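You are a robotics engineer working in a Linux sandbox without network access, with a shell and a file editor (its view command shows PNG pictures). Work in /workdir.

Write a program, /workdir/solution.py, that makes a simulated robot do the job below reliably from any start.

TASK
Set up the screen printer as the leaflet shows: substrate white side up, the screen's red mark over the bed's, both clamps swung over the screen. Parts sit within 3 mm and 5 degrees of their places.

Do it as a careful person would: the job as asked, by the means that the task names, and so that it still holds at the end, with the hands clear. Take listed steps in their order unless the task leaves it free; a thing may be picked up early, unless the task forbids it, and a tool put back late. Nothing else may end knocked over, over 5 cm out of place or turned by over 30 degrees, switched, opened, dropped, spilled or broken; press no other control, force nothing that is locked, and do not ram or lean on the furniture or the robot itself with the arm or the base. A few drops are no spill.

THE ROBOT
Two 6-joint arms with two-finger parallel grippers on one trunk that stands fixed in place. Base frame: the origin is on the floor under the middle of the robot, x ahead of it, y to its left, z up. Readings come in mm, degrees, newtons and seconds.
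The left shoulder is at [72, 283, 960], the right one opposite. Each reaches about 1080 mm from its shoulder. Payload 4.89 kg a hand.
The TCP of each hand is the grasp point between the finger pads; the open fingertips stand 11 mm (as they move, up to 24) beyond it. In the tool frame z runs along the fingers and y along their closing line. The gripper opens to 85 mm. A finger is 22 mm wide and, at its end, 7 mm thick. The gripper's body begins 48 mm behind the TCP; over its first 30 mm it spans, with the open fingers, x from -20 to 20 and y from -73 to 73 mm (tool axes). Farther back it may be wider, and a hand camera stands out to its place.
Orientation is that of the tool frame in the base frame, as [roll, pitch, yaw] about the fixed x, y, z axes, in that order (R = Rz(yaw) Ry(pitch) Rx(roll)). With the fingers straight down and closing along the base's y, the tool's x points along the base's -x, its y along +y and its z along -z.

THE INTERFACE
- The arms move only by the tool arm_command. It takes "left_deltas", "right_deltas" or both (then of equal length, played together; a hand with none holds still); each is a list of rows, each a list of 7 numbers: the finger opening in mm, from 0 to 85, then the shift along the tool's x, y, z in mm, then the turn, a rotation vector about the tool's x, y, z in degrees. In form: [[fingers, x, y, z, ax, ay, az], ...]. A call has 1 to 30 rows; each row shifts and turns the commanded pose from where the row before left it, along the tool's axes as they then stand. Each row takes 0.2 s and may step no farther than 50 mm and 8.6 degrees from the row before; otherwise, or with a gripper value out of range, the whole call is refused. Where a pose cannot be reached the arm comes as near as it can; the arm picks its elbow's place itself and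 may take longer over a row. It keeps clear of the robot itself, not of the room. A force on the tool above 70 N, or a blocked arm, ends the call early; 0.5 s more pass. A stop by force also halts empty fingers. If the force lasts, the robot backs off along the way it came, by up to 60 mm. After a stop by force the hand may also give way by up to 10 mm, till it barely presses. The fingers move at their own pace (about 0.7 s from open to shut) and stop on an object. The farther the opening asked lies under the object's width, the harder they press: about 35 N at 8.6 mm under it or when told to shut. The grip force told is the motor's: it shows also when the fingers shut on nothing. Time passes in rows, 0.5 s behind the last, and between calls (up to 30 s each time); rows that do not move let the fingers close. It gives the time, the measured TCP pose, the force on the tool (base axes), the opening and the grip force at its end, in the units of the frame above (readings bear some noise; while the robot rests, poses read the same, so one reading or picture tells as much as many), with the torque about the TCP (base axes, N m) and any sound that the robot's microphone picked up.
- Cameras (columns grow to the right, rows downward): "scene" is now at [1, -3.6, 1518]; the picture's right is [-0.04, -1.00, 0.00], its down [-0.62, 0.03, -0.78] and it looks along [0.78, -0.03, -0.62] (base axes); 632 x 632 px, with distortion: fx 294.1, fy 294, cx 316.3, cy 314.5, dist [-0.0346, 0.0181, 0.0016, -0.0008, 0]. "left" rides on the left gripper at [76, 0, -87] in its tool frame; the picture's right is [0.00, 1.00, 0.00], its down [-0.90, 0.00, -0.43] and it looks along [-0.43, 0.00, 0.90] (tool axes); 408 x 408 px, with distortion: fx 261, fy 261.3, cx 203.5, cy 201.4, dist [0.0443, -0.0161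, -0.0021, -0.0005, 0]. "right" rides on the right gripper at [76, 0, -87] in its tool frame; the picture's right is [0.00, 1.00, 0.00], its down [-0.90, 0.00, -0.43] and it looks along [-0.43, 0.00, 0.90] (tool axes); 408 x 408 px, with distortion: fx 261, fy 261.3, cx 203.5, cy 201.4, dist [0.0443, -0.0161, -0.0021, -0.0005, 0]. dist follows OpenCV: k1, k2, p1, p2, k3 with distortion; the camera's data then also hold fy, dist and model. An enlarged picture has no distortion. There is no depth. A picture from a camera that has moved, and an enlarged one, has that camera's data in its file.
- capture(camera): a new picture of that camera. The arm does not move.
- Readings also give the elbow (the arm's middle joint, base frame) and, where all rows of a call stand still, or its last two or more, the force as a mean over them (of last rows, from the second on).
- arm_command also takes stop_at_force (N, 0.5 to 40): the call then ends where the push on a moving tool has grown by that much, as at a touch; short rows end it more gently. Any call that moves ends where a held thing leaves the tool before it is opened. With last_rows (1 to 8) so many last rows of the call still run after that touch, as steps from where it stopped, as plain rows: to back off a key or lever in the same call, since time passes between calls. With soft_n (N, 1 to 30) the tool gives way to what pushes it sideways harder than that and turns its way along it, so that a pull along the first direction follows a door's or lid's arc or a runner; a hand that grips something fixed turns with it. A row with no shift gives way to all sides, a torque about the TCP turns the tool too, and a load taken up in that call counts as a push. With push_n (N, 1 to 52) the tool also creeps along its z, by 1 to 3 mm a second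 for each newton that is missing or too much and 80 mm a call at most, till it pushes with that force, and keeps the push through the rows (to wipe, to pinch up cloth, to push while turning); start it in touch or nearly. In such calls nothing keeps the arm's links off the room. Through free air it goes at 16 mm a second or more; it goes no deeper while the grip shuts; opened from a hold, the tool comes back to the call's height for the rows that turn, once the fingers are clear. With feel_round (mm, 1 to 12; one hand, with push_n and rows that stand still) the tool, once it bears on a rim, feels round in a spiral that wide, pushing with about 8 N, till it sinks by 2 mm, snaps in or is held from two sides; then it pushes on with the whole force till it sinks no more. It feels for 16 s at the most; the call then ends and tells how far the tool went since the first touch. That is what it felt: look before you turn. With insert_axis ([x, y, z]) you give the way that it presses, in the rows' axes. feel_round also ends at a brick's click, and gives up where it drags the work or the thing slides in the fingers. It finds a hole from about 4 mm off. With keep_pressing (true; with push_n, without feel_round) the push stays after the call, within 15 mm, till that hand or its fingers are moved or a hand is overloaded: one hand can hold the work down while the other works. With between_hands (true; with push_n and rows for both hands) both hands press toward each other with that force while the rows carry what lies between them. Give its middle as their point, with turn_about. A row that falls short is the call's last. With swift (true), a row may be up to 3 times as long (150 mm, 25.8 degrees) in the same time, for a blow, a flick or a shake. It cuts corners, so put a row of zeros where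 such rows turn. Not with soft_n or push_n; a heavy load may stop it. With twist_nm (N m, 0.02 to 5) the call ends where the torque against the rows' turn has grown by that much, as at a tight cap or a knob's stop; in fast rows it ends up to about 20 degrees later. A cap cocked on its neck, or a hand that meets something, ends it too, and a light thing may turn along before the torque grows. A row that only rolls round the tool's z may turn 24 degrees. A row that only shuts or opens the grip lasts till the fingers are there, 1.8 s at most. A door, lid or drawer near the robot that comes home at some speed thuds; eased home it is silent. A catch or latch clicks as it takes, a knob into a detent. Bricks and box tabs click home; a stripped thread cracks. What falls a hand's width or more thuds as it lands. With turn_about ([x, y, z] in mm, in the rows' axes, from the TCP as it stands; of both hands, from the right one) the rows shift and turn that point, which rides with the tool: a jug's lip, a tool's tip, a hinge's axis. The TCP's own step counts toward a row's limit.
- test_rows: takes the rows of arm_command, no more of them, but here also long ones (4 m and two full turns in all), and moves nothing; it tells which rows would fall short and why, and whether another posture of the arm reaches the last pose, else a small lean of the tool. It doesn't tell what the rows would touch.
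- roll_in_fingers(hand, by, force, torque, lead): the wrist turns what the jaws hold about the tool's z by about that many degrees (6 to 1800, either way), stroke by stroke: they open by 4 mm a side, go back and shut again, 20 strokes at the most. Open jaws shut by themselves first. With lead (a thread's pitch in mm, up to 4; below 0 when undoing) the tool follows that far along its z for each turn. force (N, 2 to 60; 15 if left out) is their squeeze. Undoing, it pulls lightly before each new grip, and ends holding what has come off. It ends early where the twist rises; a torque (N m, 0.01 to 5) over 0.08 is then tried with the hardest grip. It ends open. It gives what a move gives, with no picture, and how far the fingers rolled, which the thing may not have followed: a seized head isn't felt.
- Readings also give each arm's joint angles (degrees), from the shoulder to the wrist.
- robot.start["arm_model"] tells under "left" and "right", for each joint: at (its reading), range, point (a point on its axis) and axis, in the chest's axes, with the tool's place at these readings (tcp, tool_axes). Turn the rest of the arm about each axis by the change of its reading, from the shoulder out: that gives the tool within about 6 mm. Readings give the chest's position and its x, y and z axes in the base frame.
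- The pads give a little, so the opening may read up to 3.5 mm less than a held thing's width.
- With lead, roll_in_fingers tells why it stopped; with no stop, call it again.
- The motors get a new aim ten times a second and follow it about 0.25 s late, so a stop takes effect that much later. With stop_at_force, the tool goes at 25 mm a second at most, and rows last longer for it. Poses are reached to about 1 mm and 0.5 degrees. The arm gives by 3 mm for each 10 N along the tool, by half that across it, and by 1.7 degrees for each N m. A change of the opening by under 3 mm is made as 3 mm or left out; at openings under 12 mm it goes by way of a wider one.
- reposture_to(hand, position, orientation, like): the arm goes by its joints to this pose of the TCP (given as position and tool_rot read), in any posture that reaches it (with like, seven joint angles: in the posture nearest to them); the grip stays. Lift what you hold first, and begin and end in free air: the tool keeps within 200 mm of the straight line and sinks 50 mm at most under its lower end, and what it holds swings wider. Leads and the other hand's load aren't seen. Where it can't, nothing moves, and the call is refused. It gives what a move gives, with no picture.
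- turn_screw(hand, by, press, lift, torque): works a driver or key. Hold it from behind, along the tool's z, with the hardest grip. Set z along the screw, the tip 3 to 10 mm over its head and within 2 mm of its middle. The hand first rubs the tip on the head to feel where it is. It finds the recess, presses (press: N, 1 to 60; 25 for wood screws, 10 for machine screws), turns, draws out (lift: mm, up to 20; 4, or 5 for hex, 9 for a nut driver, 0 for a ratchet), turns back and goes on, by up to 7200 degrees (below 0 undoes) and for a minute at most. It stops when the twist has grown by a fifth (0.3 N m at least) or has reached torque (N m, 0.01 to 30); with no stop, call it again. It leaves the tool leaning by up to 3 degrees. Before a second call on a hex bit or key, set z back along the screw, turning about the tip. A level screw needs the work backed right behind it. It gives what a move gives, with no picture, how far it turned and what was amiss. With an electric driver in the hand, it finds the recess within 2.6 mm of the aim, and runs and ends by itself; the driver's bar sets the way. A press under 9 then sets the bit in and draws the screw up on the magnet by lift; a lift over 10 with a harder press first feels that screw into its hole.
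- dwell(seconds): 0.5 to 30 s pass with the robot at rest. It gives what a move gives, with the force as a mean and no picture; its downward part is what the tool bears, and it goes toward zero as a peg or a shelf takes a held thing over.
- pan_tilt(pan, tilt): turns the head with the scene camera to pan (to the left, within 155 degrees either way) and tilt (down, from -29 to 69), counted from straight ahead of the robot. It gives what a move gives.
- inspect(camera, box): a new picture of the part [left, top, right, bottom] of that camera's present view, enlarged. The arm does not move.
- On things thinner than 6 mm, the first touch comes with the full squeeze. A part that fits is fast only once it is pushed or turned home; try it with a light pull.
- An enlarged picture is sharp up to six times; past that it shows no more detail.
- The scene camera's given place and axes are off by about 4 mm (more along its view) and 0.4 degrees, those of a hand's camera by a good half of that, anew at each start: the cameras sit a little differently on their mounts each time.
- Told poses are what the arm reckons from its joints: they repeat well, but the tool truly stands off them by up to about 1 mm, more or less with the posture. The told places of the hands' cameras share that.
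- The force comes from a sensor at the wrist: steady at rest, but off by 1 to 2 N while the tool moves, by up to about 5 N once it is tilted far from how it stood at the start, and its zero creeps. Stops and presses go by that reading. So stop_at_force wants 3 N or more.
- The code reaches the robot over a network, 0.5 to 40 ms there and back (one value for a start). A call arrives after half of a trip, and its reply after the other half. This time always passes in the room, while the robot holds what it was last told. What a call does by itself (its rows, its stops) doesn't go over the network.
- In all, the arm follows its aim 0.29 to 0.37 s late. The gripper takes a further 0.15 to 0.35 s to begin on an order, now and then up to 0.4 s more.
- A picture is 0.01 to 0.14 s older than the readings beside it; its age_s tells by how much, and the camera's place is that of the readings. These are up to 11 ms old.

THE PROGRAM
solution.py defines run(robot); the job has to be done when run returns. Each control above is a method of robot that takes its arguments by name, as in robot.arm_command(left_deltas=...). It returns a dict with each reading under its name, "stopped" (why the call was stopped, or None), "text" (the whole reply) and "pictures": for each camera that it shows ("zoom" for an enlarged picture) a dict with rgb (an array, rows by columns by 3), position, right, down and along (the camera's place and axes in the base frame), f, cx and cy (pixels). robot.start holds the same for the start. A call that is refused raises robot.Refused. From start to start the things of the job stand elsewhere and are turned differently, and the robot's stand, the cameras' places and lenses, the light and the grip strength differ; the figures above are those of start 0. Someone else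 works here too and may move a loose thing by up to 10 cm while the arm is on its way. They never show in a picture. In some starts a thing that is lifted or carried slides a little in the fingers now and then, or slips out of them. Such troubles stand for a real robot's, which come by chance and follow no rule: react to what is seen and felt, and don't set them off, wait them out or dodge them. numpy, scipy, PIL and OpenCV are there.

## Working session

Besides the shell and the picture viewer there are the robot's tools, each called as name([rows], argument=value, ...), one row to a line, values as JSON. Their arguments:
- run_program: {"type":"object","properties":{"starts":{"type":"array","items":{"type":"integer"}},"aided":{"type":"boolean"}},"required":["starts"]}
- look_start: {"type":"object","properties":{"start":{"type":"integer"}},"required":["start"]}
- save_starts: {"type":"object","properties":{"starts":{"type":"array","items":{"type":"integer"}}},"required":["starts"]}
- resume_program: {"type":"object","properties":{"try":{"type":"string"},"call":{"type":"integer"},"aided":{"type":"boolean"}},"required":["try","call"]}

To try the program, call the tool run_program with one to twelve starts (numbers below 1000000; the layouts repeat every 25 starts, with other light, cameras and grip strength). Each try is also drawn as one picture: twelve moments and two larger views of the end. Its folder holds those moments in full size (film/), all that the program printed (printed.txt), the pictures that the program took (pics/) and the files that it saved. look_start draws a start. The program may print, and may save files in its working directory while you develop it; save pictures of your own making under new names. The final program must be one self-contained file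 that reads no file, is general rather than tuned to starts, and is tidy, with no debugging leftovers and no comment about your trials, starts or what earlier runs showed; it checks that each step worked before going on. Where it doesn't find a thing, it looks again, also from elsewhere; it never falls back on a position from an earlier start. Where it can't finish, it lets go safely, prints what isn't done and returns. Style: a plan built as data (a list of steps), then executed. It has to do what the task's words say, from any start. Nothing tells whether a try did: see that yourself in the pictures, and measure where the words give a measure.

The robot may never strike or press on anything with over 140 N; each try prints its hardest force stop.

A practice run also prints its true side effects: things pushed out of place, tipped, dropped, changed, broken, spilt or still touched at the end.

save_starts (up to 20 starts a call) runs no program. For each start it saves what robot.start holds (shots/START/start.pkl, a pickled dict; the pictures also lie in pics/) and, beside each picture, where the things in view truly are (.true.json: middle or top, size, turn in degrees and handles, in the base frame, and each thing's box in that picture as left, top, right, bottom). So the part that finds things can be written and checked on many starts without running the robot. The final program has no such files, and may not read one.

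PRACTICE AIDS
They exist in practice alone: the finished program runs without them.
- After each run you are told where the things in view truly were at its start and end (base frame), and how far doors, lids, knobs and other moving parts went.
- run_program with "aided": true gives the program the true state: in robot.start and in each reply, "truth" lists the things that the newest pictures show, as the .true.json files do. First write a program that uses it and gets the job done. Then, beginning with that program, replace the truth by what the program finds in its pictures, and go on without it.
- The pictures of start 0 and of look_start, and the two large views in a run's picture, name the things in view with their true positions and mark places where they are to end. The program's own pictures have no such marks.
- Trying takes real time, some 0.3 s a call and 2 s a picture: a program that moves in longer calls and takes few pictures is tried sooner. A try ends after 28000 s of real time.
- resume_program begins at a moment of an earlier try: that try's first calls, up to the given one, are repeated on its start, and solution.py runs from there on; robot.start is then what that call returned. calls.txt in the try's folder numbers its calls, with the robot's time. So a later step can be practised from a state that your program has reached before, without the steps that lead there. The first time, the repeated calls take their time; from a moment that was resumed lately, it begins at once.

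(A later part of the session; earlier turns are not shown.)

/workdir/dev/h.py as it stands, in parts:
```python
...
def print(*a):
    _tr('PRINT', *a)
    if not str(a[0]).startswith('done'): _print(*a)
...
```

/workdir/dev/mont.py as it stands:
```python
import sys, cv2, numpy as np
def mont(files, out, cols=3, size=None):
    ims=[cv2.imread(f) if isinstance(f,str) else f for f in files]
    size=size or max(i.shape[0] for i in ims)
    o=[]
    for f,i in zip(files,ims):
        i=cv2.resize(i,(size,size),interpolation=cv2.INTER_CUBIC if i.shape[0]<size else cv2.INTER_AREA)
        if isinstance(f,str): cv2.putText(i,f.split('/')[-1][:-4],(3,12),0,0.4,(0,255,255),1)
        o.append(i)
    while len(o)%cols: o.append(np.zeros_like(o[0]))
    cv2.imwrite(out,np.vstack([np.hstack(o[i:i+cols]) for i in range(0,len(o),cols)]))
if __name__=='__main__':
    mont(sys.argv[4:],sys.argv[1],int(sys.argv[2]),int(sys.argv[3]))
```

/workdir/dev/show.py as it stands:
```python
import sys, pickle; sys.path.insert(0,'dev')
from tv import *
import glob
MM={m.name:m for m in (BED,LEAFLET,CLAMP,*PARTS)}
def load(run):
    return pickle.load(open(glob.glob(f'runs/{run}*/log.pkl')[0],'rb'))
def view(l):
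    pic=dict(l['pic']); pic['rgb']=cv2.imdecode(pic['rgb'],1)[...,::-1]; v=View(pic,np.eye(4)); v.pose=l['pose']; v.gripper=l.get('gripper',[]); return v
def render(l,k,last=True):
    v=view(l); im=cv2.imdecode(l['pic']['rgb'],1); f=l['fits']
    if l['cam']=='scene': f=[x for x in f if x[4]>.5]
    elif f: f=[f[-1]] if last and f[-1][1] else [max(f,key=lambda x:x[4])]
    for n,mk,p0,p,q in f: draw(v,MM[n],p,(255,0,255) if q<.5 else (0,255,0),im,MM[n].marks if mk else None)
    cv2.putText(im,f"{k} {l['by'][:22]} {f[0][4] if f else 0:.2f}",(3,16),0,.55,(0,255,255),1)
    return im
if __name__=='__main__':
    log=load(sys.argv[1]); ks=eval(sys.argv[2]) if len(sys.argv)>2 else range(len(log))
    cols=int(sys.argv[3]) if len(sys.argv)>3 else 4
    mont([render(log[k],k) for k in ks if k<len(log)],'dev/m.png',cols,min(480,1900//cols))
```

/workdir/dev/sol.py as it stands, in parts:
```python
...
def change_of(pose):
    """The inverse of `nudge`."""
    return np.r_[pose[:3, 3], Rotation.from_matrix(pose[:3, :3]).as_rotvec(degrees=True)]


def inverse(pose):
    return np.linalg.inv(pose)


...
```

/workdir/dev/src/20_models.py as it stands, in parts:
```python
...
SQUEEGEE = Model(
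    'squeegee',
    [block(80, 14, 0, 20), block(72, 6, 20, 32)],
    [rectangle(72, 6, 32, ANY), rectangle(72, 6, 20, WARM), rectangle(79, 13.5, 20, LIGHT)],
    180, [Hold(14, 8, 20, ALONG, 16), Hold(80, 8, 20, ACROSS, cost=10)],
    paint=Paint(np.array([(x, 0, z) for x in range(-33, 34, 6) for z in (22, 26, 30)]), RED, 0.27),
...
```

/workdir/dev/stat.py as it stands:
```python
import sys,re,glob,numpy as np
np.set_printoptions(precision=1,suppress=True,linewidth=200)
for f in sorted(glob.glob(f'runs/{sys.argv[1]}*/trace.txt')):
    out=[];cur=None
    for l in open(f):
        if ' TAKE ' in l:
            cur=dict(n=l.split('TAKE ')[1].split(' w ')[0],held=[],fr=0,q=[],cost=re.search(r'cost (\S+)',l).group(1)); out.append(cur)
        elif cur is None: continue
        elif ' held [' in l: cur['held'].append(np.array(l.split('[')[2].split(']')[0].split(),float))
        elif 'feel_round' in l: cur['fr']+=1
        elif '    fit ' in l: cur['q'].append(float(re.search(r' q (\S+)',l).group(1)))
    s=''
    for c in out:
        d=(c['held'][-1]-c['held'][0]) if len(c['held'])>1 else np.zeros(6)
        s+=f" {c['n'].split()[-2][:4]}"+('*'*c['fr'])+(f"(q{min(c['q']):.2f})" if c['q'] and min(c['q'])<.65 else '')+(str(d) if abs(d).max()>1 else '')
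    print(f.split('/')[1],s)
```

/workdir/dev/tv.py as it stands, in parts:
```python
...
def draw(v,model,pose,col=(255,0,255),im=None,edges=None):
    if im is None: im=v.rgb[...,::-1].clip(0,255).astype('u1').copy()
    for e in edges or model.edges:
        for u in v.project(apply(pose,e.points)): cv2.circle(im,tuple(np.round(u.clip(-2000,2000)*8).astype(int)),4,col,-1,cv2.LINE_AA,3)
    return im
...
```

```bash
cd /workdir && grep FINGERS runs/014_*/trace.txt; python dev/stat.py 014; for s in 7 10; do echo == $s; grep -E "TAKE|PRINT|CHANGES|TUMBLED|held " runs/014_start$s/trace.txt | tail -40 | cut -c1-230; done
```

```text
runs/014_start10/trace.txt:[44s 7c] FINGERS 1.0 [-0.   -0.25  0.  ]
runs/014_start10/trace.txt:[79s 12c] FINGERS 0.9375 [0.  0.3 0. ]
runs/014_start11/trace.txt:[41s 7c] FINGERS 0.9375 [ 0.    0.12 -0.  ]
runs/014_start11/trace.txt:[78s 12c] FINGERS 0.90625 [-0.    0.07  0.  ]
runs/014_start3/trace.txt:[40s 7c] FINGERS 0.9375 [0.   0.02 0.  ]
runs/014_start3/trace.txt:[80s 12c] FINGERS 0.9375 [ 0.    0.26 -0.  ]
runs/014_start4/trace.txt:[40s 7c] FINGERS 0.96875 [-0.    0.09  0.  ]
runs/014_start4/trace.txt:[76s 12c] FINGERS 0.9375 [0.   0.13 0.  ]
runs/014_start7/trace.txt:[40s 7c] FINGERS 0.9375 [-0.    0.03  0.  ]
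runs/014_start7/trace.txt:[74s 11c] FINGERS 0.9375 [0.   0.24 0.  ]
014_start10  nest subs spac spac spac* spac scre clam clam sque(q0.31)[ 0.  -0.3 -0.1  0.1  1.1 -0.1] sque sque* pot
014_start11  nest subs spac spac spac spac scre clam clam sque sque(q0.27)[-0.6  0.4 -2.1 -0.1 25.5  0.2] sque(q0.27) sque sque(q0.28)[ 9.2 -0.1 -8.8 -0.  16.5 -0.1] sque sque[-2.6  0.5  0.6 -0.  17.6  0.3] sque pot
014_start3  nest subs spac spac spac* spac scre clam clam sque pot*
014_start4  nest
014_start7  nest subs spac* spac spac* spac scre clam clam sque(q0.17)[-0.2 -0.   0.1 -0.   1.1  0. ] sque sque(q0.17)[-0.8  0.1 -2.8 -0.  25.9  0.2] sque(q0.17) sque sque(q0.17)[-0.2  0.4  0.2  0.   1.   0.2] sque sque[-1.6 -0.1 -0.5 -0.   0.5 -0. ]
== 7
[359s 64c] TAKE screen left w 16 30 cost 1.7  from [807.05 237.39 768.04   0.     0.    96.59] to [730.64  -0.59 806.22  -0.07  -0.02 -90.04]
[375s 66c]   held [ 0.03 -0.13 -0.08 -0.11  0.1  -0.04]
[386s 67c]   held [ 0.09 -0.05 -0.17 -0.16  0.13 -0.01]
[398s 68c] PRINT done: screen on the pins
[398s 68c] TAKE swing clamp left w 8 22 cost 1.2  from [776.86  91.6  827.03  -0.01   0.05  -0.04] to [784.85  83.6  827.02   0.05   0.01  89.96]
[425s 69c] PRINT done: left clamp over the screen
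[425s 69c] TAKE swing clamp right w 8 22 cost 1.2  from [776.72 -92.4  827.06  -0.01   0.05  -0.04] to [784.72 -84.4  827.06  -0.05  -0.01 -90.04]
[455s 70c] PRINT done: right clamp over the screen
[460s 71c] TAKE squeegee left w 80 85.0 cost 15.7  from [645.44  67.58 762.85  -0.   -15.   -56.5 ] to [877.69  19.3  778.85  -0.02 -14.93  -0.04]
[476s 73c]   held [ 0.11  0.72 -3.35 -0.16 24.7   0.13]
[487s 75c]   held [-0.06  0.67 -3.23 -0.21 25.81  0.13]
[506s 75c] PRINT squeegee in its slot: the squeegee has shifted too far in the fingers
[525s 80c] CHANGES squeegee [[645.55  80.17 739.64]]
[533s 81c] TUMBLED squeegee q 0.79 [639.38  77.75 747.37] up [0.02 1.   0.01] pics [83, 84]
[533s 81c] TAKE squeegee right w 80 85.0 cost 10.7 TUMBLED from [637.97  80.29 758.6    0.96  61.66 123.08] to [ 773.32 -240.42  758.61   -0.    -28.     -0.  ]
[579s 85c] TAKE squeegee right w 80 85.0 cost 18.6  from [ 784.32 -241.39  762.85    0.    -15.     -1.19] to [877.98  19.73 778.7    0.   -14.98  -0.05]
[598s 87c]   held [ 0.64  0.19 -1.61 -0.08  0.25 -0.12]
[607s 89c]   held [-0.17  0.33 -4.45 -0.1  26.17  0.04]
[624s 89c] PRINT squeegee in its slot: the squeegee has shifted too far in the fingers
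[642s 93c] CHANGES squeegee [[ 784.98 -244.65  739.64]]
[654s 94c] TUMBLED squeegee q 0.88 [ 773.07 -240.46  746.39] up [-0.01  1.   -0.04] pics [99, 100]
[654s 94c] TAKE squeegee right w 80 85.0 cost 10.2 TUMBLED from [ 770.43 -240.53  758.27    0.63  -30.03   -1.23] to [ 674.91 -246.31  757.86    0.     62.    -30.  ]
[676s 95c]    cmd 336 r 19  [726.0, -243.2, 813.4] [-179.7, -13.4, 164.9] F [0.8, -0.5, -0.9] op 71.3 0.0 stopped in row 9 (right hand): the held thing left the tool 
[676s 95c] PRINT squeegee in its slot: stopped in row 9 (right hand): the held thing left the tool; the commanded pose is now the measured one
[695s 100c] CHANGES squeegee [[ 667.68 -228.94  739.64]]
[707s 101c] TUMBLED squeegee q 0.85 [ 660.55 -226.03  745.79] up [ 0.01  1.   -0.01] pics [108, 109]
[707s 101c] TAKE squeegee right w 80 85.0 cost 10.1 TUMBLED from [ 663.76 -227.29  757.68    0.31   54.57  -20.18] to [624.45  53.74 758.96  -0.   -36.    30.  ]
[747s 106c] TAKE squeegee left w 80 85.0 cost 15.9  from [631.56  57.52 762.85  -0.   -15.    29.94] to [877.69  19.3  778.85  -0.02 -14.93  -0.04]
[767s 108c]   held [ 0.21  0.37 -3.58  0.01 24.2  -0.14]
[777s 109c]   held [ 0.04  0.8  -3.37  0.01 25.22  0.02]
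[796s 109c] PRINT squeegee in its slot: the squeegee has shifted too far in the fingers
[815s 115c] CHANGES squeegee [[626.59  51.84 739.64]]
[823s 117c] TUMBLED squeegee q 0.79 [621.67  51.73 747.11] up [-0.01  1.   -0.06] pics [124, 125]
[823s 117c] TAKE squeegee right w 80 85.0 cost 10.1 TUMBLED from [619.16  50.16 758.92   0.54 -31.52  29.76] to [ 674.91 -246.31  757.86    0.     62.    -30.  ]
[866s 122c] TAKE squeegee left w 80 85.0 cost 15.4  from [ 663.42 -240.08  762.85   -0.    -15.    -29.45] to [877.69  19.3  778.85  -0.02 -14.93  -0.04]
[887s 125c]   held [-1.12  0.49 -2.99 -0.04 25.56  0.03]
[898s 127c]   held [-2.74  0.38 -3.54 -0.06 26.09  0.02]
[918s 127c] PRINT squeegee in its slot: the squeegee has shifted too far in the fingers
[925s 127c] PRINT NOT done: squeegee in its slot
[925s 127c] PRINT NOT done: paste pot in its ring
== 10
[217s 54c]   held [ 0.44  0.35 -0.56 -0.11 -0.12  0.19]
[225s 54c]   held [ 0.4   0.38 -0.51 -0.13 -0.1   0.19]
[240s 54c] PRINT done: spacer on pin 1
[245s 67c] TAKE spacer right w 16 30 cost 8.0  from [713.84  70.25 773.11  -0.    -8.    30.  ] to [ 887.58 -163.33  789.19   -0.03   -7.92   14.93]
[273s 67c]   held [ 0.21  0.34  0.5  -0.06  0.04 -0.2 ]
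[280s 67c]   held [ 0.2   0.35  0.53 -0.08  0.1  -0.2 ]
[295s 68c] PRINT done: spacer on pin 2
[299s 77c] TAKE spacer right w 16 30 cost 5.9  from [682.31 -78.26 771.82   0.     0.    15.  ] to [781.73 -38.66 787.92  -0.03   0.08  14.93]
[323s 78c]   held [-1.39  0.46 -0.07 -0.02 -5.42  0.2 ]
[328s 78c]   held [-1.35  0.42 -0.13 -0.06 -5.24  0.2 ]
[344s 78c]    cmd 154 r 2 {'push_n': 8.0, 'feel_round': 2.5, 'insert_axis': [-0.08715574274765817, 0.0017386868645370406, 0.996193180800838]} [783.3, -37.8, 787.4] [-179.4, -5.7, -165.9] F [-0.3, -0.6, 1.3] op 15.5 28.9 stopped in
[349s 78c] PRINT done: spacer on pin 3
[353s 85c] TAKE spacer right w 16 30 cost 14.6  from [743.82 -86.84 771.82   0.     0.    -0.  ] to [ 778.67 -161.88  788.03   -0.06    0.06  -15.07]
[374s 85c]   held [-0.15  0.36 -0.4  -0.28  0.03  0.03]
[378s 85c]   held [-0.19  0.39 -0.35 -0.3   0.05  0.03]
[393s 85c] PRINT done: spacer on pin 4
[397s 86c] TAKE screen right w 16 30 cost 12.6  from [877.21  79.99 769.62   0.   -36.   -15.12] to [ 889.66 -108.12  807.65    0.07  -35.95   89.93]
[415s 88c]   held [ 0.64 -0.06 -0.23 -0.11 -0.03 -0.05]
[424s 88c]   held [ 0.56 -0.02 -0.24 -0.1  -0.08  0.01]
[436s 89c] PRINT done: screen on the pins
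[436s 89c] TAKE swing clamp right w 8 22 cost 5.9  from [823.81  -8.34 828.88   0.02 -14.94  -0.1 ] to [835.67 -20.24 828.87   0.06 -15.02  89.9 ]
[464s 91c] PRINT done: left clamp over the screen
[464s 91c] TAKE swing clamp right w 8 22 cost 1.0  from [ 827.38 -192.34  826.79    0.02    0.06   -0.1 ] to [ 835.39 -184.36  826.78   -0.06    0.02  -90.1 ]
[491s 92c] PRINT done: right clamp over the screen
[495s 92c] TAKE squeegee right w 80 85.0 cost 19.0  from [ 687.13 -253.35  762.63    0.    -15.     29.95] to [928.73 -80.86 778.59  -0.05 -14.93  -0.07]
[511s 94c]   held [-0.87 -0.63 -3.17 -0.11 26.06 -0.23]
[522s 96c]   held [-0.86 -0.92 -3.29 -0.03 27.16 -0.33]
[541s 96c] PRINT squeegee in its slot: the squeegee has shifted too far in the fingers
[559s 100c] CHANGES squeegee [[ 686.67 -260.95  739.42]]
[567s 101c] TUMBLED squeegee q 0.81 [ 679.73 -257.86  748.14] up [ 0.02  1.   -0.03] pics [83, 84]
[567s 101c] TAKE squeegee left w 80 85.0 cost 17.4 TUMBLED from [ 676.81 -259.32  760.38   -0.88  -37.57   29.96] to [722.02 150.54 758.34   0.    54.    60.  ]
[610s 105c] TAKE squeegee right w 80 85.0 cost 19.0  from [715.09 138.04 762.63  -0.   -15.    59.14] to [928.73 -80.86 778.59  -0.05 -14.93  -0.07]
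[630s 108c]   held [-0.39 -0.02 -0.16 -0.08  0.05  0.23]
[642s 110c]   held [-0.75  0.35  0.05 -0.01  0.47  0.22]
[656s 110c]    cmd 309 r 2 {'push_n': 8.0, 'feel_round': 2.5, 'insert_axis': [0.26555611748680874, -0.003365320987200401, 0.9640895306349847]} [928.0, -81.2, 779.1] [179.8, 16.1, 179.5] F [0.3, 0.4, 0.5] op 79.9 40.1 stopped in ro
[660s 110c] PRINT done: squeegee in its slot
[666s 111c] TAKE paste pot right w 38 52 cost 3.9  from [ 893.54 -396.02  784.15   -0.    -15.    -15.  ] to [ 920.36 -192.83  800.21   -0.05  -14.93   -0.07]
[681s 111c]   held [ 0.25  0.4  -0.29 -0.09  0.86  0.12]
[687s 111c]   held [ 0.33  0.32 -0.45 -0.    1.08  0.1 ]
[698s 111c] PRINT done: paste pot in its ring
```

```bash
cd /workdir && head -90 runs/014_start4/trace.txt | grep -vE "pic " | cut -c1-230 | tail -50; cat dev/tv.py
```

```text
[33s 7c]    cmd 13 l 5  [782.6, -0.4, 809.5] [-179.9, -0.4, 149.8] F [-0.2, 0.2, 0.3] op 0.0 27.2  
[35s 7c]    cmd 14 l 6 {'stop_at_force': 8.0} [782.2, -0.5, 789.6] [179.8, 0.1, 149.8] F [-0.4, 0.0, 0.3] op 0.0 28.2  
[38s 7c]    cmd 15 l 14 {'stop_at_force': 4.0} [782.6, -1.0, 779.5] [179.8, 0.0, 149.8] F [-0.1, 0.1, 0.8] op 0.0 27.1 stopped in row 9 (left hand): TOUCH 
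[39s 7c]    cmd 16 l 5  [782.6, -0.9, 884.4] [179.8, 0.1, 149.8] F [-0.2, 0.0, 0.0] op 0.0 27.1  
[39s 7c] touch -0.38570088355231746
[39s 7c] CAL left [-76.18   0.5   86.51 113.25 113.04  25.72] bed [834.71  -0.8  755.02  -0.05   0.1    0.03]
[40s 7c]    cmd 17 l 2  [782.7, -0.9, 884.2] [179.8, 0.0, 149.8] F [-0.2, 0.1, -0.1] op 0.0 27.4  
[40s 7c] FINGERS 0.96875 [-0.    0.09  0.  ]
[44s 7c]    cmd 19 l 18  [399.9, 521.4, 1076.3] [-180.0, 0.1, -179.9] F [-0.2, -0.2, 0.2] op 0.0 28.0  
[49s 7c]    cmd 20 r 19  [822.0, 0.9, 889.4] [-179.8, -0.2, -151.0] F [-0.2, 0.2, -0.3] op 85.3 0.0  
[54s 9c]    cmd 22 r 14  [822.6, 1.4, 890.5] [180.0, 0.2, -61.0] F [0.0, -0.1, -0.6] op 85.3 0.1  
[62s 10c]    cmd 24 r 27  [822.6, 1.4, 891.2] [179.8, 0.0, 118.6] F [0.1, -0.3, -0.2] op 85.3 0.1  
[67s 12c]    cmd 26 r 15  [783.6, -0.2, 861.9] [179.9, 0.0, -149.6] F [0.5, 0.0, 0.1] op 85.3 0.1  
[68s 12c]    cmd 27 r 5  [782.6, -0.2, 810.2] [179.8, -0.2, -149.6] F [-0.4, -0.1, -0.4] op 0.0 27.8  
[70s 12c]    cmd 28 r 5 {'stop_at_force': 8.0} [782.6, -0.3, 791.6] [179.8, -0.2, -149.6] F [-0.3, 0.2, -0.1] op 0.0 26.7  
[73s 12c]    cmd 29 r 14 {'stop_at_force': 4.0} [782.7, -0.3, 780.2] [179.8, -0.2, -149.6] F [0.1, 0.2, 0.6] op 0.0 27.0 stopped in row 11 (right hand): TOUCH 
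[74s 12c]    cmd 30 r 5  [782.1, 0.3, 885.7] [179.8, -0.1, -149.6] F [-0.1, 0.2, -0.4] op 0.0 27.9  
[74s 12c] touch -0.6070602898945481
[74s 12c] CAL right [-75.8   -0.82  87.35 113.23 112.92  25.94] bed [834.99  -0.37 755.7   -0.05   0.07  -0.47]
[76s 12c]    cmd 31 r 2  [782.1, 0.3, 885.5] [179.8, -0.2, -149.6] F [-0.3, 0.2, -0.5] op 0.0 27.5  
[76s 12c] FINGERS 0.9375 [0.   0.13 0.  ]
[76s 13c] PRINT done: printer found
[81s 13c]    cmd 33 r 18  [397.8, -519.2, 1080.2] [-179.8, 0.3, -179.9] F [-0.1, 0.4, -0.2] op 0.0 27.3  
[81s 34c] SURVEY [('te pot', 825, -180, 739, 0), ('spacer', 738, 52, 739, 0), ('spacer', 762, 162, 739, 0), ('screen', 875, 234, 739, -84), ('spacer', 701, 228, 739, 0), ('ueegee', 753, -279, 739, 155), ('strate', 703, -66, 739, 1
[81s 35c] TAKE vacuum nest right w 78 85.0 cost 40.0  from [999.7  -36.18 760.76   0.   -36.     5.24] to [828.77  -0.3  777.11  -0.05 -35.93  -0.47]
[109s 35c]    cmd 37 r 22  [1001.0, -37.3, 864.7] [179.8, 35.8, -175.2] F [0.5, 0.7, -1.1] op 84.7 0.0  
[109s 36c]     fit vacuum nest q 0.93 [1005.53  -35.04  740.03   -0.12   -0.03   94.72] moved [ 0.01  0.52  0.67 -0.12 -0.03  0.  ]
[109s 36c]   sight vacuum nest True
[109s 36c] PRINT nest in the bed's frame: the fingers have no room at the vacuum nest
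[110s 36c]    cmd 39 r 2  [1001.1, -37.8, 864.9] [179.8, 35.8, -175.2] F [0.3, 0.9, -1.2] op 84.7 0.0  
[112s 36c]    cmd 40 r 4  [1001.1, -37.8, 890.0] [179.8, 35.8, -175.2] F [0.4, 0.1, -2.3] op 84.7 0.1  
[117s 36c]    cmd 41 r 21  [400.8, -521.0, 1080.5] [-180.0, -0.1, -179.9] F [0.7, 0.3, -0.3] op 84.7 0.1  
[117s 37c] SURVEY [('te pot', 825, -180, 739, 0), ('spacer', 738, 52, 739, 0), ('spacer', 762, 162, 739, 0), ('screen', 875, 234, 739, -84), ('spacer', 701, 228, 739, 0), ('ueegee', 753, -279, 739, 155), ('strate', 703, -66, 739, 
[117s 38c] PRINT nest in the bed's frame: the vacuum nest cannot be gripped where it lies
[117s 38c] SURVEY [('te pot', 825, -180, 739, 0), ('spacer', 738, 52, 739, 0), ('spacer', 762, 162, 739, 0), ('screen', 875, 234, 739, -84), ('spacer', 701, 228, 739, 0), ('ueegee', 753, -279, 739, 155), ('strate', 703, -66, 739, 
[117s 39c] PRINT nest in the bed's frame: the vacuum nest cannot be gripped where it lies
[117s 40c] SURVEY [('te pot', 825, -180, 739, 0), ('spacer', 738, 52, 739, 0), ('spacer', 762, 162, 739, 0), ('screen', 875, 234, 739, -84), ('spacer', 701, 228, 739, 0), ('ueegee', 753, -279, 739, 155), ('strate', 703, -66, 739, 
[117s 41c] PRINT nest in the bed's frame: the vacuum nest cannot be gripped where it lies
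[117s 41c] SURVEY [('te pot', 825, -180, 739, 0), ('spacer', 738, 52, 739, 0), ('spacer', 762, 162, 739, 0), ('screen', 875, 234, 739, -84), ('spacer', 701, 228, 739, 0), ('ueegee', 753, -279, 739, 155), ('strate', 703, -66, 739, 
[117s 42c] PRINT nest in the bed's frame: the vacuum nest cannot be gripped where it lies
[117s 42c] SURVEY [('te pot', 825, -180, 739, 0), ('spacer', 738, 52, 739, 0), ('spacer', 762, 162, 739, 0), ('screen', 875, 234, 739, -84), ('spacer', 701, 228, 739, 0), ('ueegee', 753, -279, 739, 155), ('strate', 703, -66, 739, 
[117s 44c] PRINT nest in the bed's frame: the vacuum nest cannot be gripped where it lies
[117s 44c] SURVEY [('te pot', 825, -180, 739, 0), ('spacer', 738, 52, 739, 0), ('spacer', 762, 162, 739, 0), ('screen', 875, 234, 739, -84), ('spacer', 701, 228, 739, 0), ('ueegee', 753, -279, 739, 155), ('strate', 703, -66, 739, 
[117s 46c] PRINT nest in the bed's frame: the vacuum nest cannot be gripped where it lies
[117s 46c] SURVEY [('te pot', 825, -180, 739, 0), ('spacer', 738, 52, 739, 0), ('spacer', 762, 162, 739, 0), ('screen', 875, 234, 739, -84), ('spacer', 701, 228, 739, 0), ('ueegee', 753, -279, 739, 155), ('strate', 703, -66, 739, 
[117s 47c] PRINT nest in the bed's frame: the vacuum nest cannot be gripped where it lies
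[117s 47c] PRINT NOT done: nest in the bed's frame
[117s 47c] PRINT NOT done: substrate in the nest
[117s 47c] PRINT NOT done: spacer on pin 1
[117s 47c] PRINT NOT done: spacer on pin 2
import sys, glob, pickle, time; sys.path.insert(0,'dev')
from sol import *
from mont import mont
np.set_printoptions(precision=1,suppress=True,linewidth=200)
M={'vacuum nest':NEST,'blank substrate':SUBSTRATE,'spacer':SPACER,'printing screen':SCREEN,'squeegee':SQUEEGEE,'paste pot':POT}
def tp(t): return frame((*t['centre'][:2],740),t['yaw']+(90 if 'screen' in t['name'] else 0))
def draw(v,model,pose,col=(255,0,255),im=None,edges=None):
    if im is None: im=v.rgb[...,::-1].clip(0,255).astype('u1').copy()
    for e in edges or model.edges:
        for u in v.project(apply(pose,e.points)): cv2.circle(im,tuple(np.round(u.clip(-2000,2000)*8).astype(int)),4,col,-1,cv2.LINE_AA,3)
    return im
if __name__=='__main__':
  ims=[]
  for f in sorted(sum([glob.glob(a+'/log.pkl') for a in sys.argv[1:]],[])):
    log=pickle.load(open(f,'rb')); B=log[-1]['B']; seen=log[-1]['seen']
    v=View(log[0]['pic'],np.eye(4)); t0=time.time()
    r=detect(v,BED,(830,0,756),(200,250),3,yaws=np.arange(-20,21,4.))
    print(f,'bed',[(p[:3,3]-B,round(heading(p),1),round(q,2)) for p,q in r[:2]],round(time.time()-t0,1))
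    off=r[0][0][:3,3]-B
    for l,dy in zip(log[1:3],(165,-165)):
        v=View(l['pic'],np.eye(4)); im=None; s=''
        for n,m in M.items():
            t0=time.time(); r=detect(v,m,(B[0]+10,B[1]+dy,740),(260,190),10 if m is SPACER else 4); dt=time.time()-t0
            T=[t for t in seen if t['name']==n]
            tq=[]
            for t in T:
                if abs(t['centre'][1]-B[1]-dy)<165:
                    tq.append(max([round(q,2) for p,q in r if np.linalg.norm(p[:2,3]-off[:2]-t['centre'][:2])<7 and (not m.symmetry or abs(wrap(heading(p)-heading(tp(t)),m.symmetry))<6)],default=-1))
            fq=[(q,p) for p,q in r if all(np.linalg.norm(p[:2,3]-off[:2]-t['centre'][:2])>=7 for t in T)]
            s+=f" | {n.split()[-1][:4]} {' '.join(map(str,tq))} F{fq[0][0] if fq else 0:.2f} {dt:.1f}s"
            for p,q in r:
                if q>.5: im=draw(v,m,p,(0,255,0) if not any(p is pp for _,pp in fq) else (0,0,255),im)
        print('  ',s); ims.append(im if im is not None else v.rgb.astype('u1'))
  mont(ims[:12],'dev/m.png',4,480)
```

```bash
cd /workdir && grep -nE "pic |TAKE squ|held|    fit" runs/014_start7/trace.txt | sed -n '/TAKE squ/,$p' | head -24 | cut -c1-200; python dev/show.py 014_start7 'range(73,85)' 4
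```

```text
350:[460s 71c] TAKE squeegee left w 80 85.0 cost 15.7  from [645.44  67.58 762.85  -0.   -15.   -56.5 ] to [877.69  19.3  778.85  -0.02 -14.93  -0.04]
352:[464s 71c]   pic 74 call 238 left zoom<look
353:[464s 72c]     fit squeegee q 0.96 [647.08  66.98 739.88   0.02   0.    33.24] moved [ 0.    0.13  0.24  0.02  0.   -0.06]
356:[468s 72c]   pic 75 call 240 left zoom<look
357:[468s 72c]     fit squeegee q 0.89 [646.84  67.62 740.15   0.09   0.03  33.18] moved [0.06 0.25 0.28 0.06 0.03 0.03]
363:[476s 72c]   pic 76 call 245 left zoom<look
364:[476s 73c]   held [ 0.11  0.72 -3.35 -0.16 24.7   0.13]
368:[487s 73c]   pic 77 call 249 left zoom<look
369:[487s 75c]   held [-0.06  0.67 -3.23 -0.21 25.81  0.13]
381:[513s 75c]   pic 78 call 260 scene zoom<head_view
382:[513s 75c]   pic 79 call 261 scene zoom<head_view
383:[513s 79c]   pic 80 call 262 scene zoom<head_view
386:[520s 79c]   pic 81 call 264 left zoom<look
387:[520s 79c]     fit squeegee q 0.36 [879.4   20.41 755.69   0.04   0.02  89.97] moved [-0.01  0.09  0.05 -0.03 -0.   -0.03]
390:[525s 79c]   pic 82 call 266 left zoom<look
391:[525s 80c]     fit squeegee q 0.17 [878.45  17.86 755.64   0.07   0.02  89.93] moved [-0.   -0.01  0.    0.   -0.    0.01]
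395:[530s 80c]   pic 83 call 268 left zoom<look
397:[533s 80c]   pic 84 call 270 left zoom<look
399:[533s 81c] TAKE squeegee right w 80 85.0 cost 10.7 TUMBLED from [637.97  80.29 758.6    0.96  61.66 123.08] to [ 773.32 -240.42  758.61   -0.    -28.     -0.  ]
402:[544s 81c]   pic 85 call 273 right zoom<look
405:[548s 81c]   pic 86 call 275 right zoom<look
420:[579s 82c]   pic 87 call 289 scene zoom<head_view
421:[579s 82c]   pic 88 call 290 scene zoom<head_view
422:[579s 85c]   pic 89 call 291 scene zoom<head_view
```

View /workdir/dev/m.png

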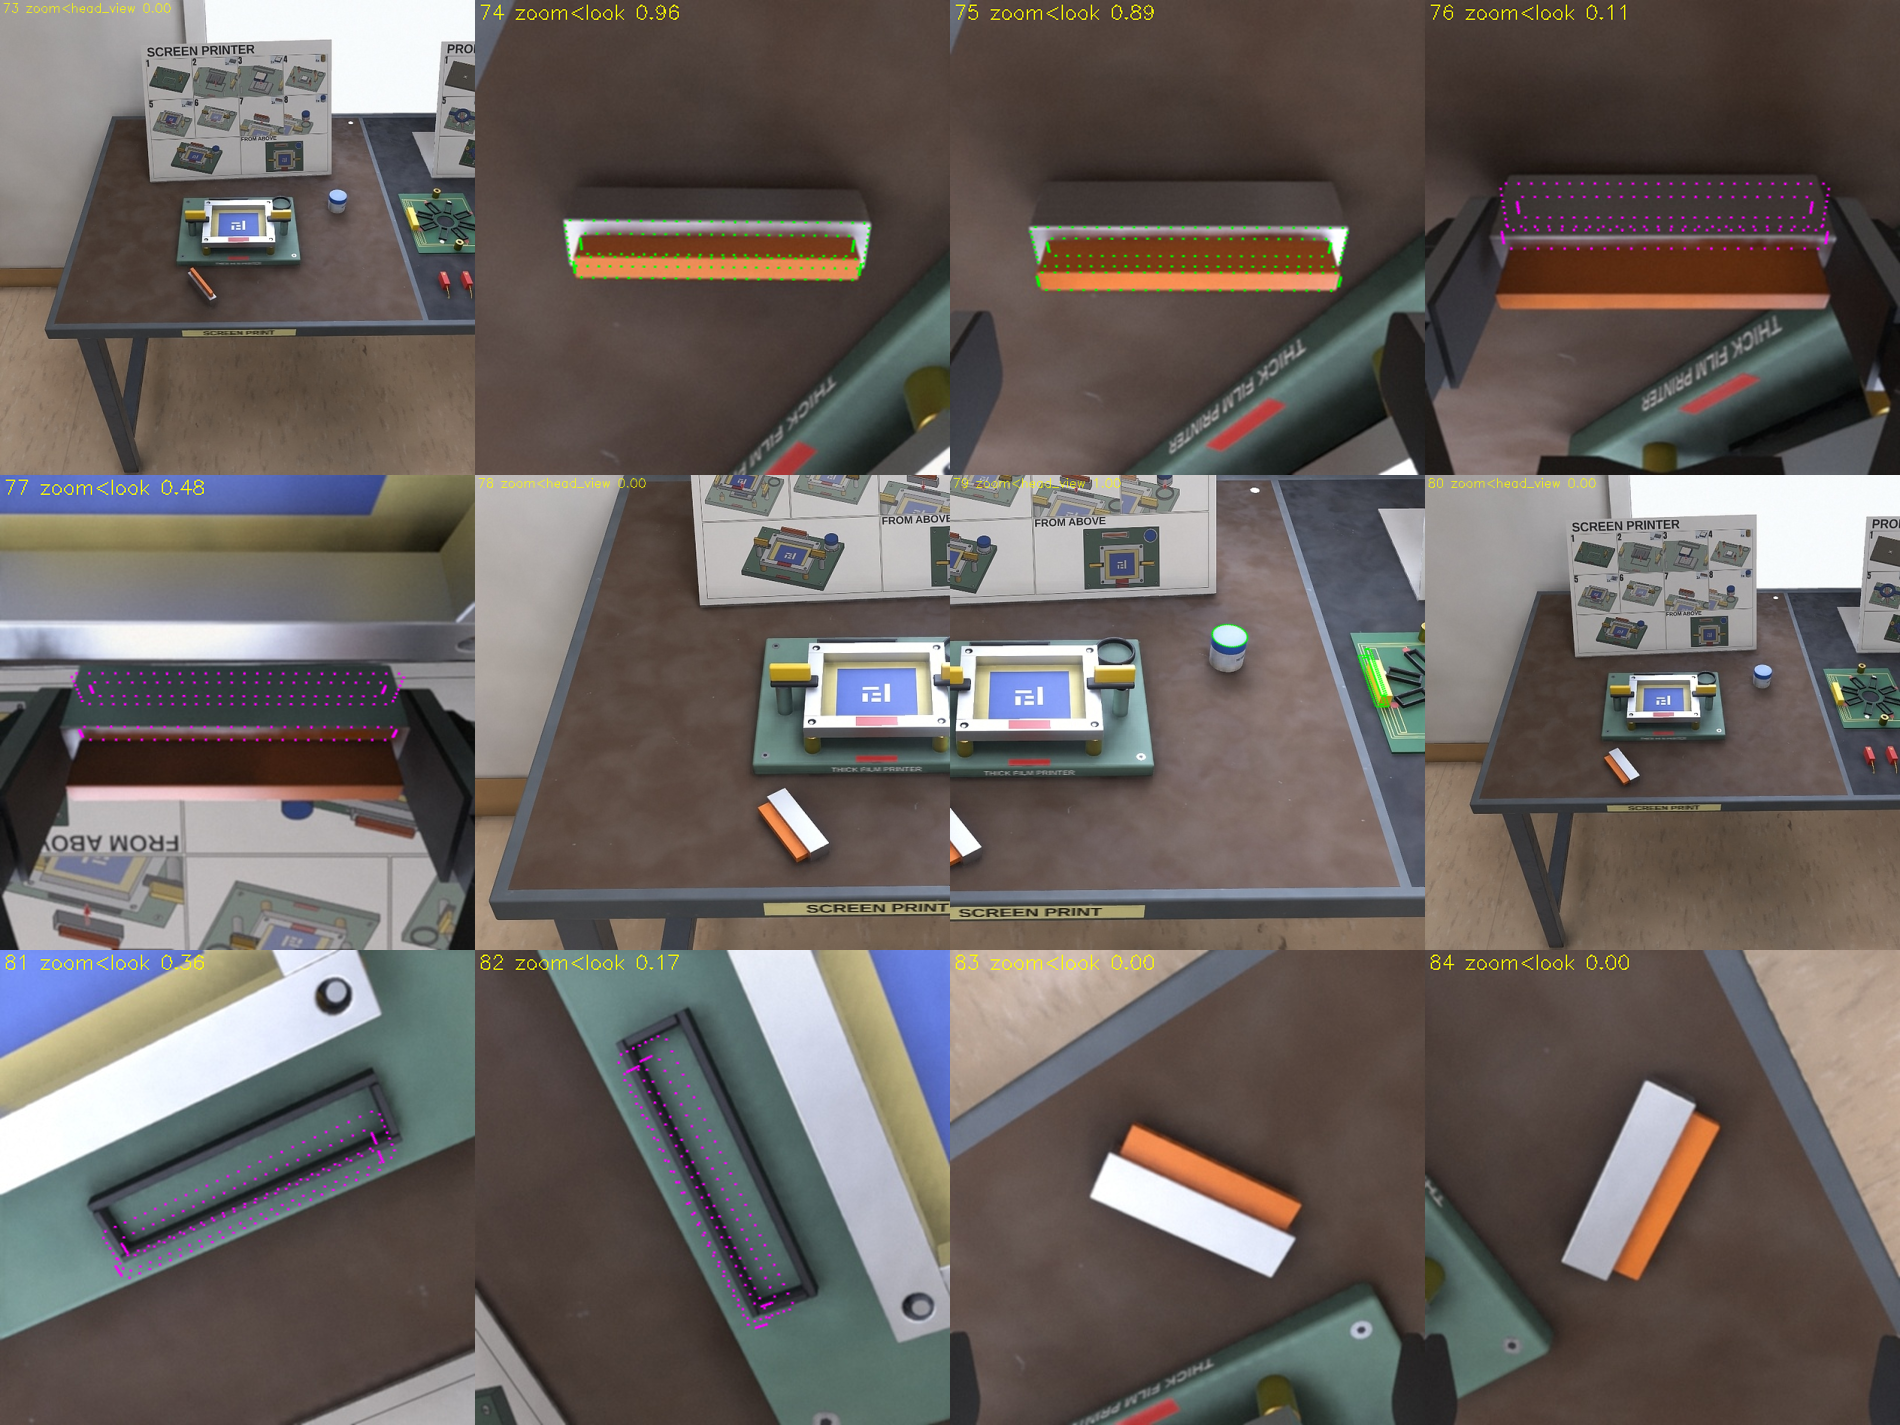

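```bash
cd /workdir && cat > dev/t4.py <<'E'
from show import *
log=load('014_start7'); ims=[]
for k in (76,77):
    l=log[k]; v=view(l); f=l['fits']; print([round(x[4],2) for x in f])
    best=max(f,key=lambda x:x[4])
    for p in (f[0][2],f[0][3],best[3]): ims.append(draw(v,SQUEEGEE,p,(0,255,0)))
    print(change_of(inverse(f[0][2])@f[0][3]),change_of(inverse(f[0][2])@best[3]))
mont(ims,'dev/m.png',3,620)
E
python dev/t4.py; sed -n 355,372p runs/014_start7/trace.txt | cut -c1-220; grep -E "TAKE squ" runs/014_*/trace.txt runs/013_*/trace.txt| cut -c1-200
```

```text
[np.float64(0.79), np.float64(0.9), np.float64(0.89), np.float64(0.76), np.float64(0.56), np.float64(0.48), np.float64(0.32), np.float64(0.62), np.float64(0.52), np.float64(0.68), np.float64(0.52), np.float64(0.34), np.float64(0.7), np.float64(0.47), np.float64(0.86), np.float64(0.13), np.float64(0.0), np.float64(0.0), np.float64(0.06), np.float64(0.7), np.float64(0.33), np.float64(0.3), np.float64(0.31), np.float64(0.75), np.float64(0.31), np.float64(0.59), np.float64(0.75), np.float64(0.76), np.float64(0.76), np.float64(0.54), np.float64(0.53), np.float64(0.43), np.float64(0.37), np.float64(0.43), np.float64(0.75), np.float64(0.51), np.float64(0.42), np.float64(0.65), np.float64(0.43), np.float64(0.67), np.float64(0.04), np.float64(0.33), np.float64(0.65), np.float64(0.26), np.float64(0.75), np.float64(0.43), np.float64(0.3), np.float64(0.28), np.float64(0.1), np.float64(0.97), np.float64(0.2), np.float64(0.09), np.float64(0.21), np.float64(0.18), np.float64(0.56), np.float64(0.29), np.float64(0.18), np.float64(0.0), np.float64(0.32), np.float64(0.0), np.float64(0.35), np.float64(0.3), np.float64(0.13), np.float64(0.32), np.float64(0.13), np.float64(0.38), np.float64(0.26), np.float64(0.28), np.float64(0.59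), np.float64(0.24), np.float64(0.57), np.float64(0.46), np.float64(0.49), np.float64(0.36), np.float64(0.54), np.float64(0.46), np.float64(0.43), np.float64(0.68), np.float64(0.43), np.float64(0.41), np.float64(0.43), np.float64(0.25), np.float64(0.28), np.float64(0.02), np.float64(0.83), np.float64(0.1), np.float64(0.14), np.float64(0.07), np.float64(0.25), np.float64(0.05), np.float64(0.33), np.float64(0.18), np.float64(0.13), np.float64(0.28), np.float64(0.05), np.float64(0.33), np.float64(0.34), np.float64(0.21), np.float64(0.33), np.float64(0.02), np.float64(0.11)]
[-0.1 -0.  -0.2  0.1  0.1 -0.2] [ 0.5  9.2 -1.3 24.5  0.3  0.2]
[np.float64(0.75), np.float64(0.8), np.float64(0.64), np.float64(0.8), np.float64(0.58), np.float64(0.4), np.float64(0.75), np.float64(0.61), np.float64(0.44), np.float64(0.58), np.float64(0.03), np.float64(0.0), np.float64(0.0), np.float64(0.0), np.float64(0.23), np.float64(0.02), np.float64(0.0), np.float64(0.0), np.float64(0.0), np.float64(0.0), np.float64(0.23), np.float64(0.57), np.float64(0.39), np.float64(0.59), np.float64(0.36), np.float64(0.59), np.float64(0.75), np.float64(0.52), np.float64(0.79), np.float64(0.58), np.float64(0.4), np.float64(0.59), np.float64(0.61), np.float64(0.42), np.float64(0.52), np.float64(0.4), np.float64(0.03), np.float64(0.33), np.float64(0.02), np.float64(0.23), np.float64(0.0), np.float64(0.87), np.float64(0.69), np.float64(0.47), np.float64(0.59), np.float64(0.1), np.float64(0.01), np.float64(0.0), np.float64(0.05), np.float64(0.41), np.float64(0.09), np.float64(0.01), np.float64(0.0), np.float64(0.05), np.float64(0.0), np.float64(0.3), np.float64(0.49), np.float64(0.04), np.float64(0.25), np.float64(0.0), np.float64(0.24), np.float64(0.54), np.float64(0.29), np.float64(0.53), np.float64(0.11), np.float64(0.53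), np.float64(0.53), np.float64(0.38), np.float64(0.55), np.float64(0.35), np.float64(0.4), np.float64(0.63), np.float64(0.52), np.float64(0.6), np.float64(0.81), np.float64(0.4), np.float64(0.4), np.float64(0.33), np.float64(0.58), np.float64(0.87), np.float64(0.33), np.float64(0.09), np.float64(0.09), np.float64(0.11), np.float64(0.05), np.float64(0.16), np.float64(0.09), np.float64(0.05), np.float64(0.33), np.float64(0.04), np.float64(0.32), np.float64(0.29), np.float64(0.5), np.float64(0.32), np.float64(0.03), np.float64(0.34), np.float64(0.42), np.float64(0.5), np.float64(0.47), np.float64(0.27), np.float64(0.48)]
[-0.1  0.7 -0.   1.1  0.  -0. ] [ 0.1  5.6  0.5  5.  -0.1 -0.2]
[468s 72c]    cmd 239 l 16 {'stop_at_force': 8.0} [647.4, 67.6, 799.5] [179.9, 15.1, 123.3] F [0.8, 0.3, -0.3] op 85.3 0.0  
[468s 72c]   pic 75 call 240 left zoom<look
[468s 72c]     fit squeegee q 0.89 [646.84  67.62 740.15   0.09   0.03  33.18] moved [0.06 0.25 0.28 0.06 0.03 0.03]
[468s 72c]   sight squeegee True
[470s 72c]    cmd 241 l 3 {'stop_at_force': 8.0} [646.4, 68.7, 793.4] [179.9, 15.2, 123.2] F [0.4, 0.2, -0.3] op 85.3 0.1  
[473s 72c]    cmd 242 l 11 {'stop_at_force': 5.0} [646.2, 68.6, 765.0] [180.0, 14.6, 123.3] F [0.3, 0.4, -0.2] op 85.3 0.0  
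[474s 72c]    cmd 243 l 3 {'stop_at_force': 5.0} [646.0, 68.7, 763.1] [-179.7, 15.1, 123.3] F [0.6, 0.1, -0.2] op 85.3 0.0  
[476s 72c]    cmd 244 l 2  [646.0, 68.7, 763.6] [-179.9, 15.1, 123.3] F [0.9, 0.1, 0.3] op 79.9 33.9  
[476s 72c]   pic 76 call 245 left zoom<look
[476s 73c]   held [ 0.11  0.72 -3.35 -0.16 24.7   0.13]
[480s 73c]    cmd 246 l 10  [646.0, 69.0, 862.1] [-179.8, 15.1, 123.3] F [0.7, 0.0, -1.6] op 79.9 34.1  
[483s 73c]    cmd 247 l 13  [875.4, 17.4, 860.8] [179.8, 40.0, 179.5] F [3.6, 0.5, -1.8] op 79.9 35.0  
[487s 73c]    cmd 248 l 13 {'stop_at_force': 8.0} [875.4, 18.5, 804.4] [179.8, 39.4, 180.0] F [4.2, 1.2, -0.6] op 79.9 34.5  
[487s 73c]   pic 77 call 249 left zoom<look
[487s 75c]   held [-0.06  0.67 -3.23 -0.21 25.81  0.13]
[490s 75c]    cmd 250 l 6  [875.5, 18.8, 859.9] [179.8, 39.4, 180.0] F [4.1, 0.4, -1.8] op 79.9 34.4  
[493s 75c]    cmd 251 l 11  [644.2, 68.8, 861.5] [-179.9, 40.8, 123.2] F [2.4, 1.1, -3.0] op 79.9 34.1  
[498s 75c]    cmd 252 l 18 {'stop_at_force': 8.0} [644.2, 70.1, 779.3] [179.2, 40.6, 123.1] F [1.7, 1.8, -2.7] op 79.9 34.4  
runs/014_start10/trace.txt:[495s 92c] TAKE squeegee right w 80 85.0 cost 19.0  from [ 687.13 -253.35  762.63    0.    -15.     29.95] to [928.73 -80.86 778.59  -0.05 -14.93  -0.07]
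runs/014_start10/trace.txt:[567s 101c] TAKE squeegee left w 80 85.0 cost 17.4 TUMBLED from [ 676.81 -259.32  760.38   -0.88  -37.57   29.96] to [722.02 150.54 758.34   0.    54.    60.  ]
runs/014_start10/trace.txt:[610s 105c] TAKE squeegee right w 80 85.0 cost 19.0  from [715.09 138.04 762.63  -0.   -15.    59.14] to [928.73 -80.86 778.59  -0.05 -14.93  -0.07]
runs/014_start11/trace.txt:[499s 89c] TAKE squeegee right w 80 85.0 cost 23.3  from [ 665.23 -232.83  762.44   -0.    -15.     26.65] to [927.89 -30.58 778.72   0.02 -14.97  -0.06]
runs/014_start11/trace.txt:[551s 97c] TAKE squeegee right w 80 85.0 cost 24.7  from [ 677.08 -228.64  762.44    0.    -15.   -153.18] to [927.89 -30.58 778.72   0.02 -14.97  -0.06]
runs/014_start11/trace.txt:[636s 105c] TAKE squeegee right w 32.0 46.0 cost 60.7 TUMBLED from [ 685.96 -225.88  765.58    0.92    1.38  -62.7 ] to [ 804.28 -260.15  765.07    0.      0.     -0.  ]
runs/014_start11/trace.txt:[696s 113c] TAKE squeegee right w 80 85.0 cost 23.4 TUMBLED from [ 805.11 -258.    757.69   -0.69  -23.85  -89.39] to [679.12  20.58 757.45  -0.    62.   120.  ]
runs/014_start11/trace.txt:[747s 118c] TAKE squeegee right w 80 85.0 cost 24.0  from [684.22  13.97 762.44  -0.   -15.   -60.78] to [927.89 -30.58 778.72   0.02 -14.97  -0.06]
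runs/014_start11/trace.txt:[832s 130c] TAKE squeegee right w 80 85.0 cost 10.7 TUMBLED from [673.42  33.92 757.97  -0.53  59.53 119.15] to [795.85 154.24 758.19   0.   -28.    30.  ]
runs/014_start11/trace.txt:[878s 137c] TAKE squeegee right w 80 85.0 cost 23.2  from [804.76 157.14 763.22  -0.   -22.    30.15] to [927.65 -30.58 779.49   0.02 -21.97  -0.06]
runs/014_start11/trace.txt:[934s 146c] TAKE squeegee right w 80 85.0 cost 29.1  from [817.08 164.31 763.76   0.   -29.    30.09] to [933.69 -30.59 780.03   0.02 -28.97  -0.06]
runs/014_start3/trace.txt:[476s 75c] TAKE squeegee left w 80 85.0 cost 32.9  from [731.49  23.36 763.85   0.   -29.    10.25] to [978.21  69.66 779.95  -0.05 -28.94  -0.04]
runs/014_start7/trace.txt:[460s 71c] TAKE squeegee left w 80 85.0 cost 15.7  from [645.44  67.58 762.85  -0.   -15.   -56.5 ] to [877.69  19.3  778.85  -0.02 -14.93  -0.04]
runs/014_start7/trace.txt:[533s 81c] TAKE squeegee right w 80 85.0 cost 10.7 TUMBLED from [637.97  80.29 758.6    0.96  61.66 123.08] to [ 773.32 -240.42  758.61   -0.    -28.     -0.  ]
runs/014_start7/trace.txt:[579s 85c] TAKE squeegee right w 80 85.0 cost 18.6  from [ 784.32 -241.39  762.85    0.    -15.     -1.19] to [877.98  19.73 778.7    0.   -14.98  -0.05]
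runs/014_start7/trace.txt:[654s 94c] TAKE squeegee right w 80 85.0 cost 10.2 TUMBLED from [ 770.43 -240.53  758.27    0.63  -30.03   -1.23] to [ 674.91 -246.31  757.86    0.     62.    -30.  ]
runs/014_start7/trace.txt:[707s 101c] TAKE squeegee right w 80 85.0 cost 10.1 TUMBLED from [ 663.76 -227.29  757.68    0.31   54.57  -20.18] to [624.45  53.74 758.96  -0.   -36.    30.  ]
runs/014_start7/trace.txt:[747s 106c] TAKE squeegee left w 80 85.0 cost 15.9  from [631.56  57.52 762.85  -0.   -15.    29.94] to [877.69  19.3  778.85  -0.02 -14.93  -0.04]
runs/014_start7/trace.txt:[823s 117c] TAKE squeegee right w 80 85.0 cost 10.1 TUMBLED from [619.16  50.16 758.92   0.54 -31.52  29.76] to [ 674.91 -246.31  757.86    0.     62.    -30.  ]
runs/014_start7/trace.txt:[866s 122c] TAKE squeegee left w 80 85.0 cost 15.4  from [ 663.42 -240.08  762.85   -0.    -15.    -29.45] to [877.69  19.3  778.85  -0.02 -14.93  -0.04]
runs/013_start0/trace.txt:[474s 74c] TAKE squeegee right w 80 cost 23.3 from [649.86 -49.85 762.44   0.   -15.     0.5 ] to [926.73 -30.05 778.18  -0.07 -14.88  -0.09]
runs/013_start1/trace.txt:[521s 83c] TAKE squeegee right w 80 cost 19.0 from [ 723.77 -113.22  763.05    0.    -15.     -5.28] to [929.57 -80.48 779.18   0.   -14.95   0.04]
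runs/013_start11/trace.txt:[438s 68c] TAKE squeegee right w 80 cost 23.6 from [ 666.97 -232.77  763.39    0.    -22.     27.02] to [928.53 -28.72 779.5   -0.03 -21.9    0.2 ]
runs/013_start2/trace.txt:[440s 66c] TAKE squeegee left w 14 cost 17.3 from [649.04  30.44 773.68  -0.   -15.    22.67] to [878.83  23.59 789.64  -0.06 -15.03 -90.23]
runs/013_start6/trace.txt:[425s 71c] TAKE squeegee left w 14 cost 11.1 from [ 706.03 -182.25  773.8     0.    -15.    -95.57] to [828.69 125.24 790.12  -0.02 -14.84 -89.88]
runs/013_start9/trace.txt:[480s 81c] TAKE squeegee right w 14 cost 8.9 from [ 594.8  -295.71  773.05    0.     -8.     22.79] to [827.1  -31.83 789.38   0.1   -8.06  90.01]
```

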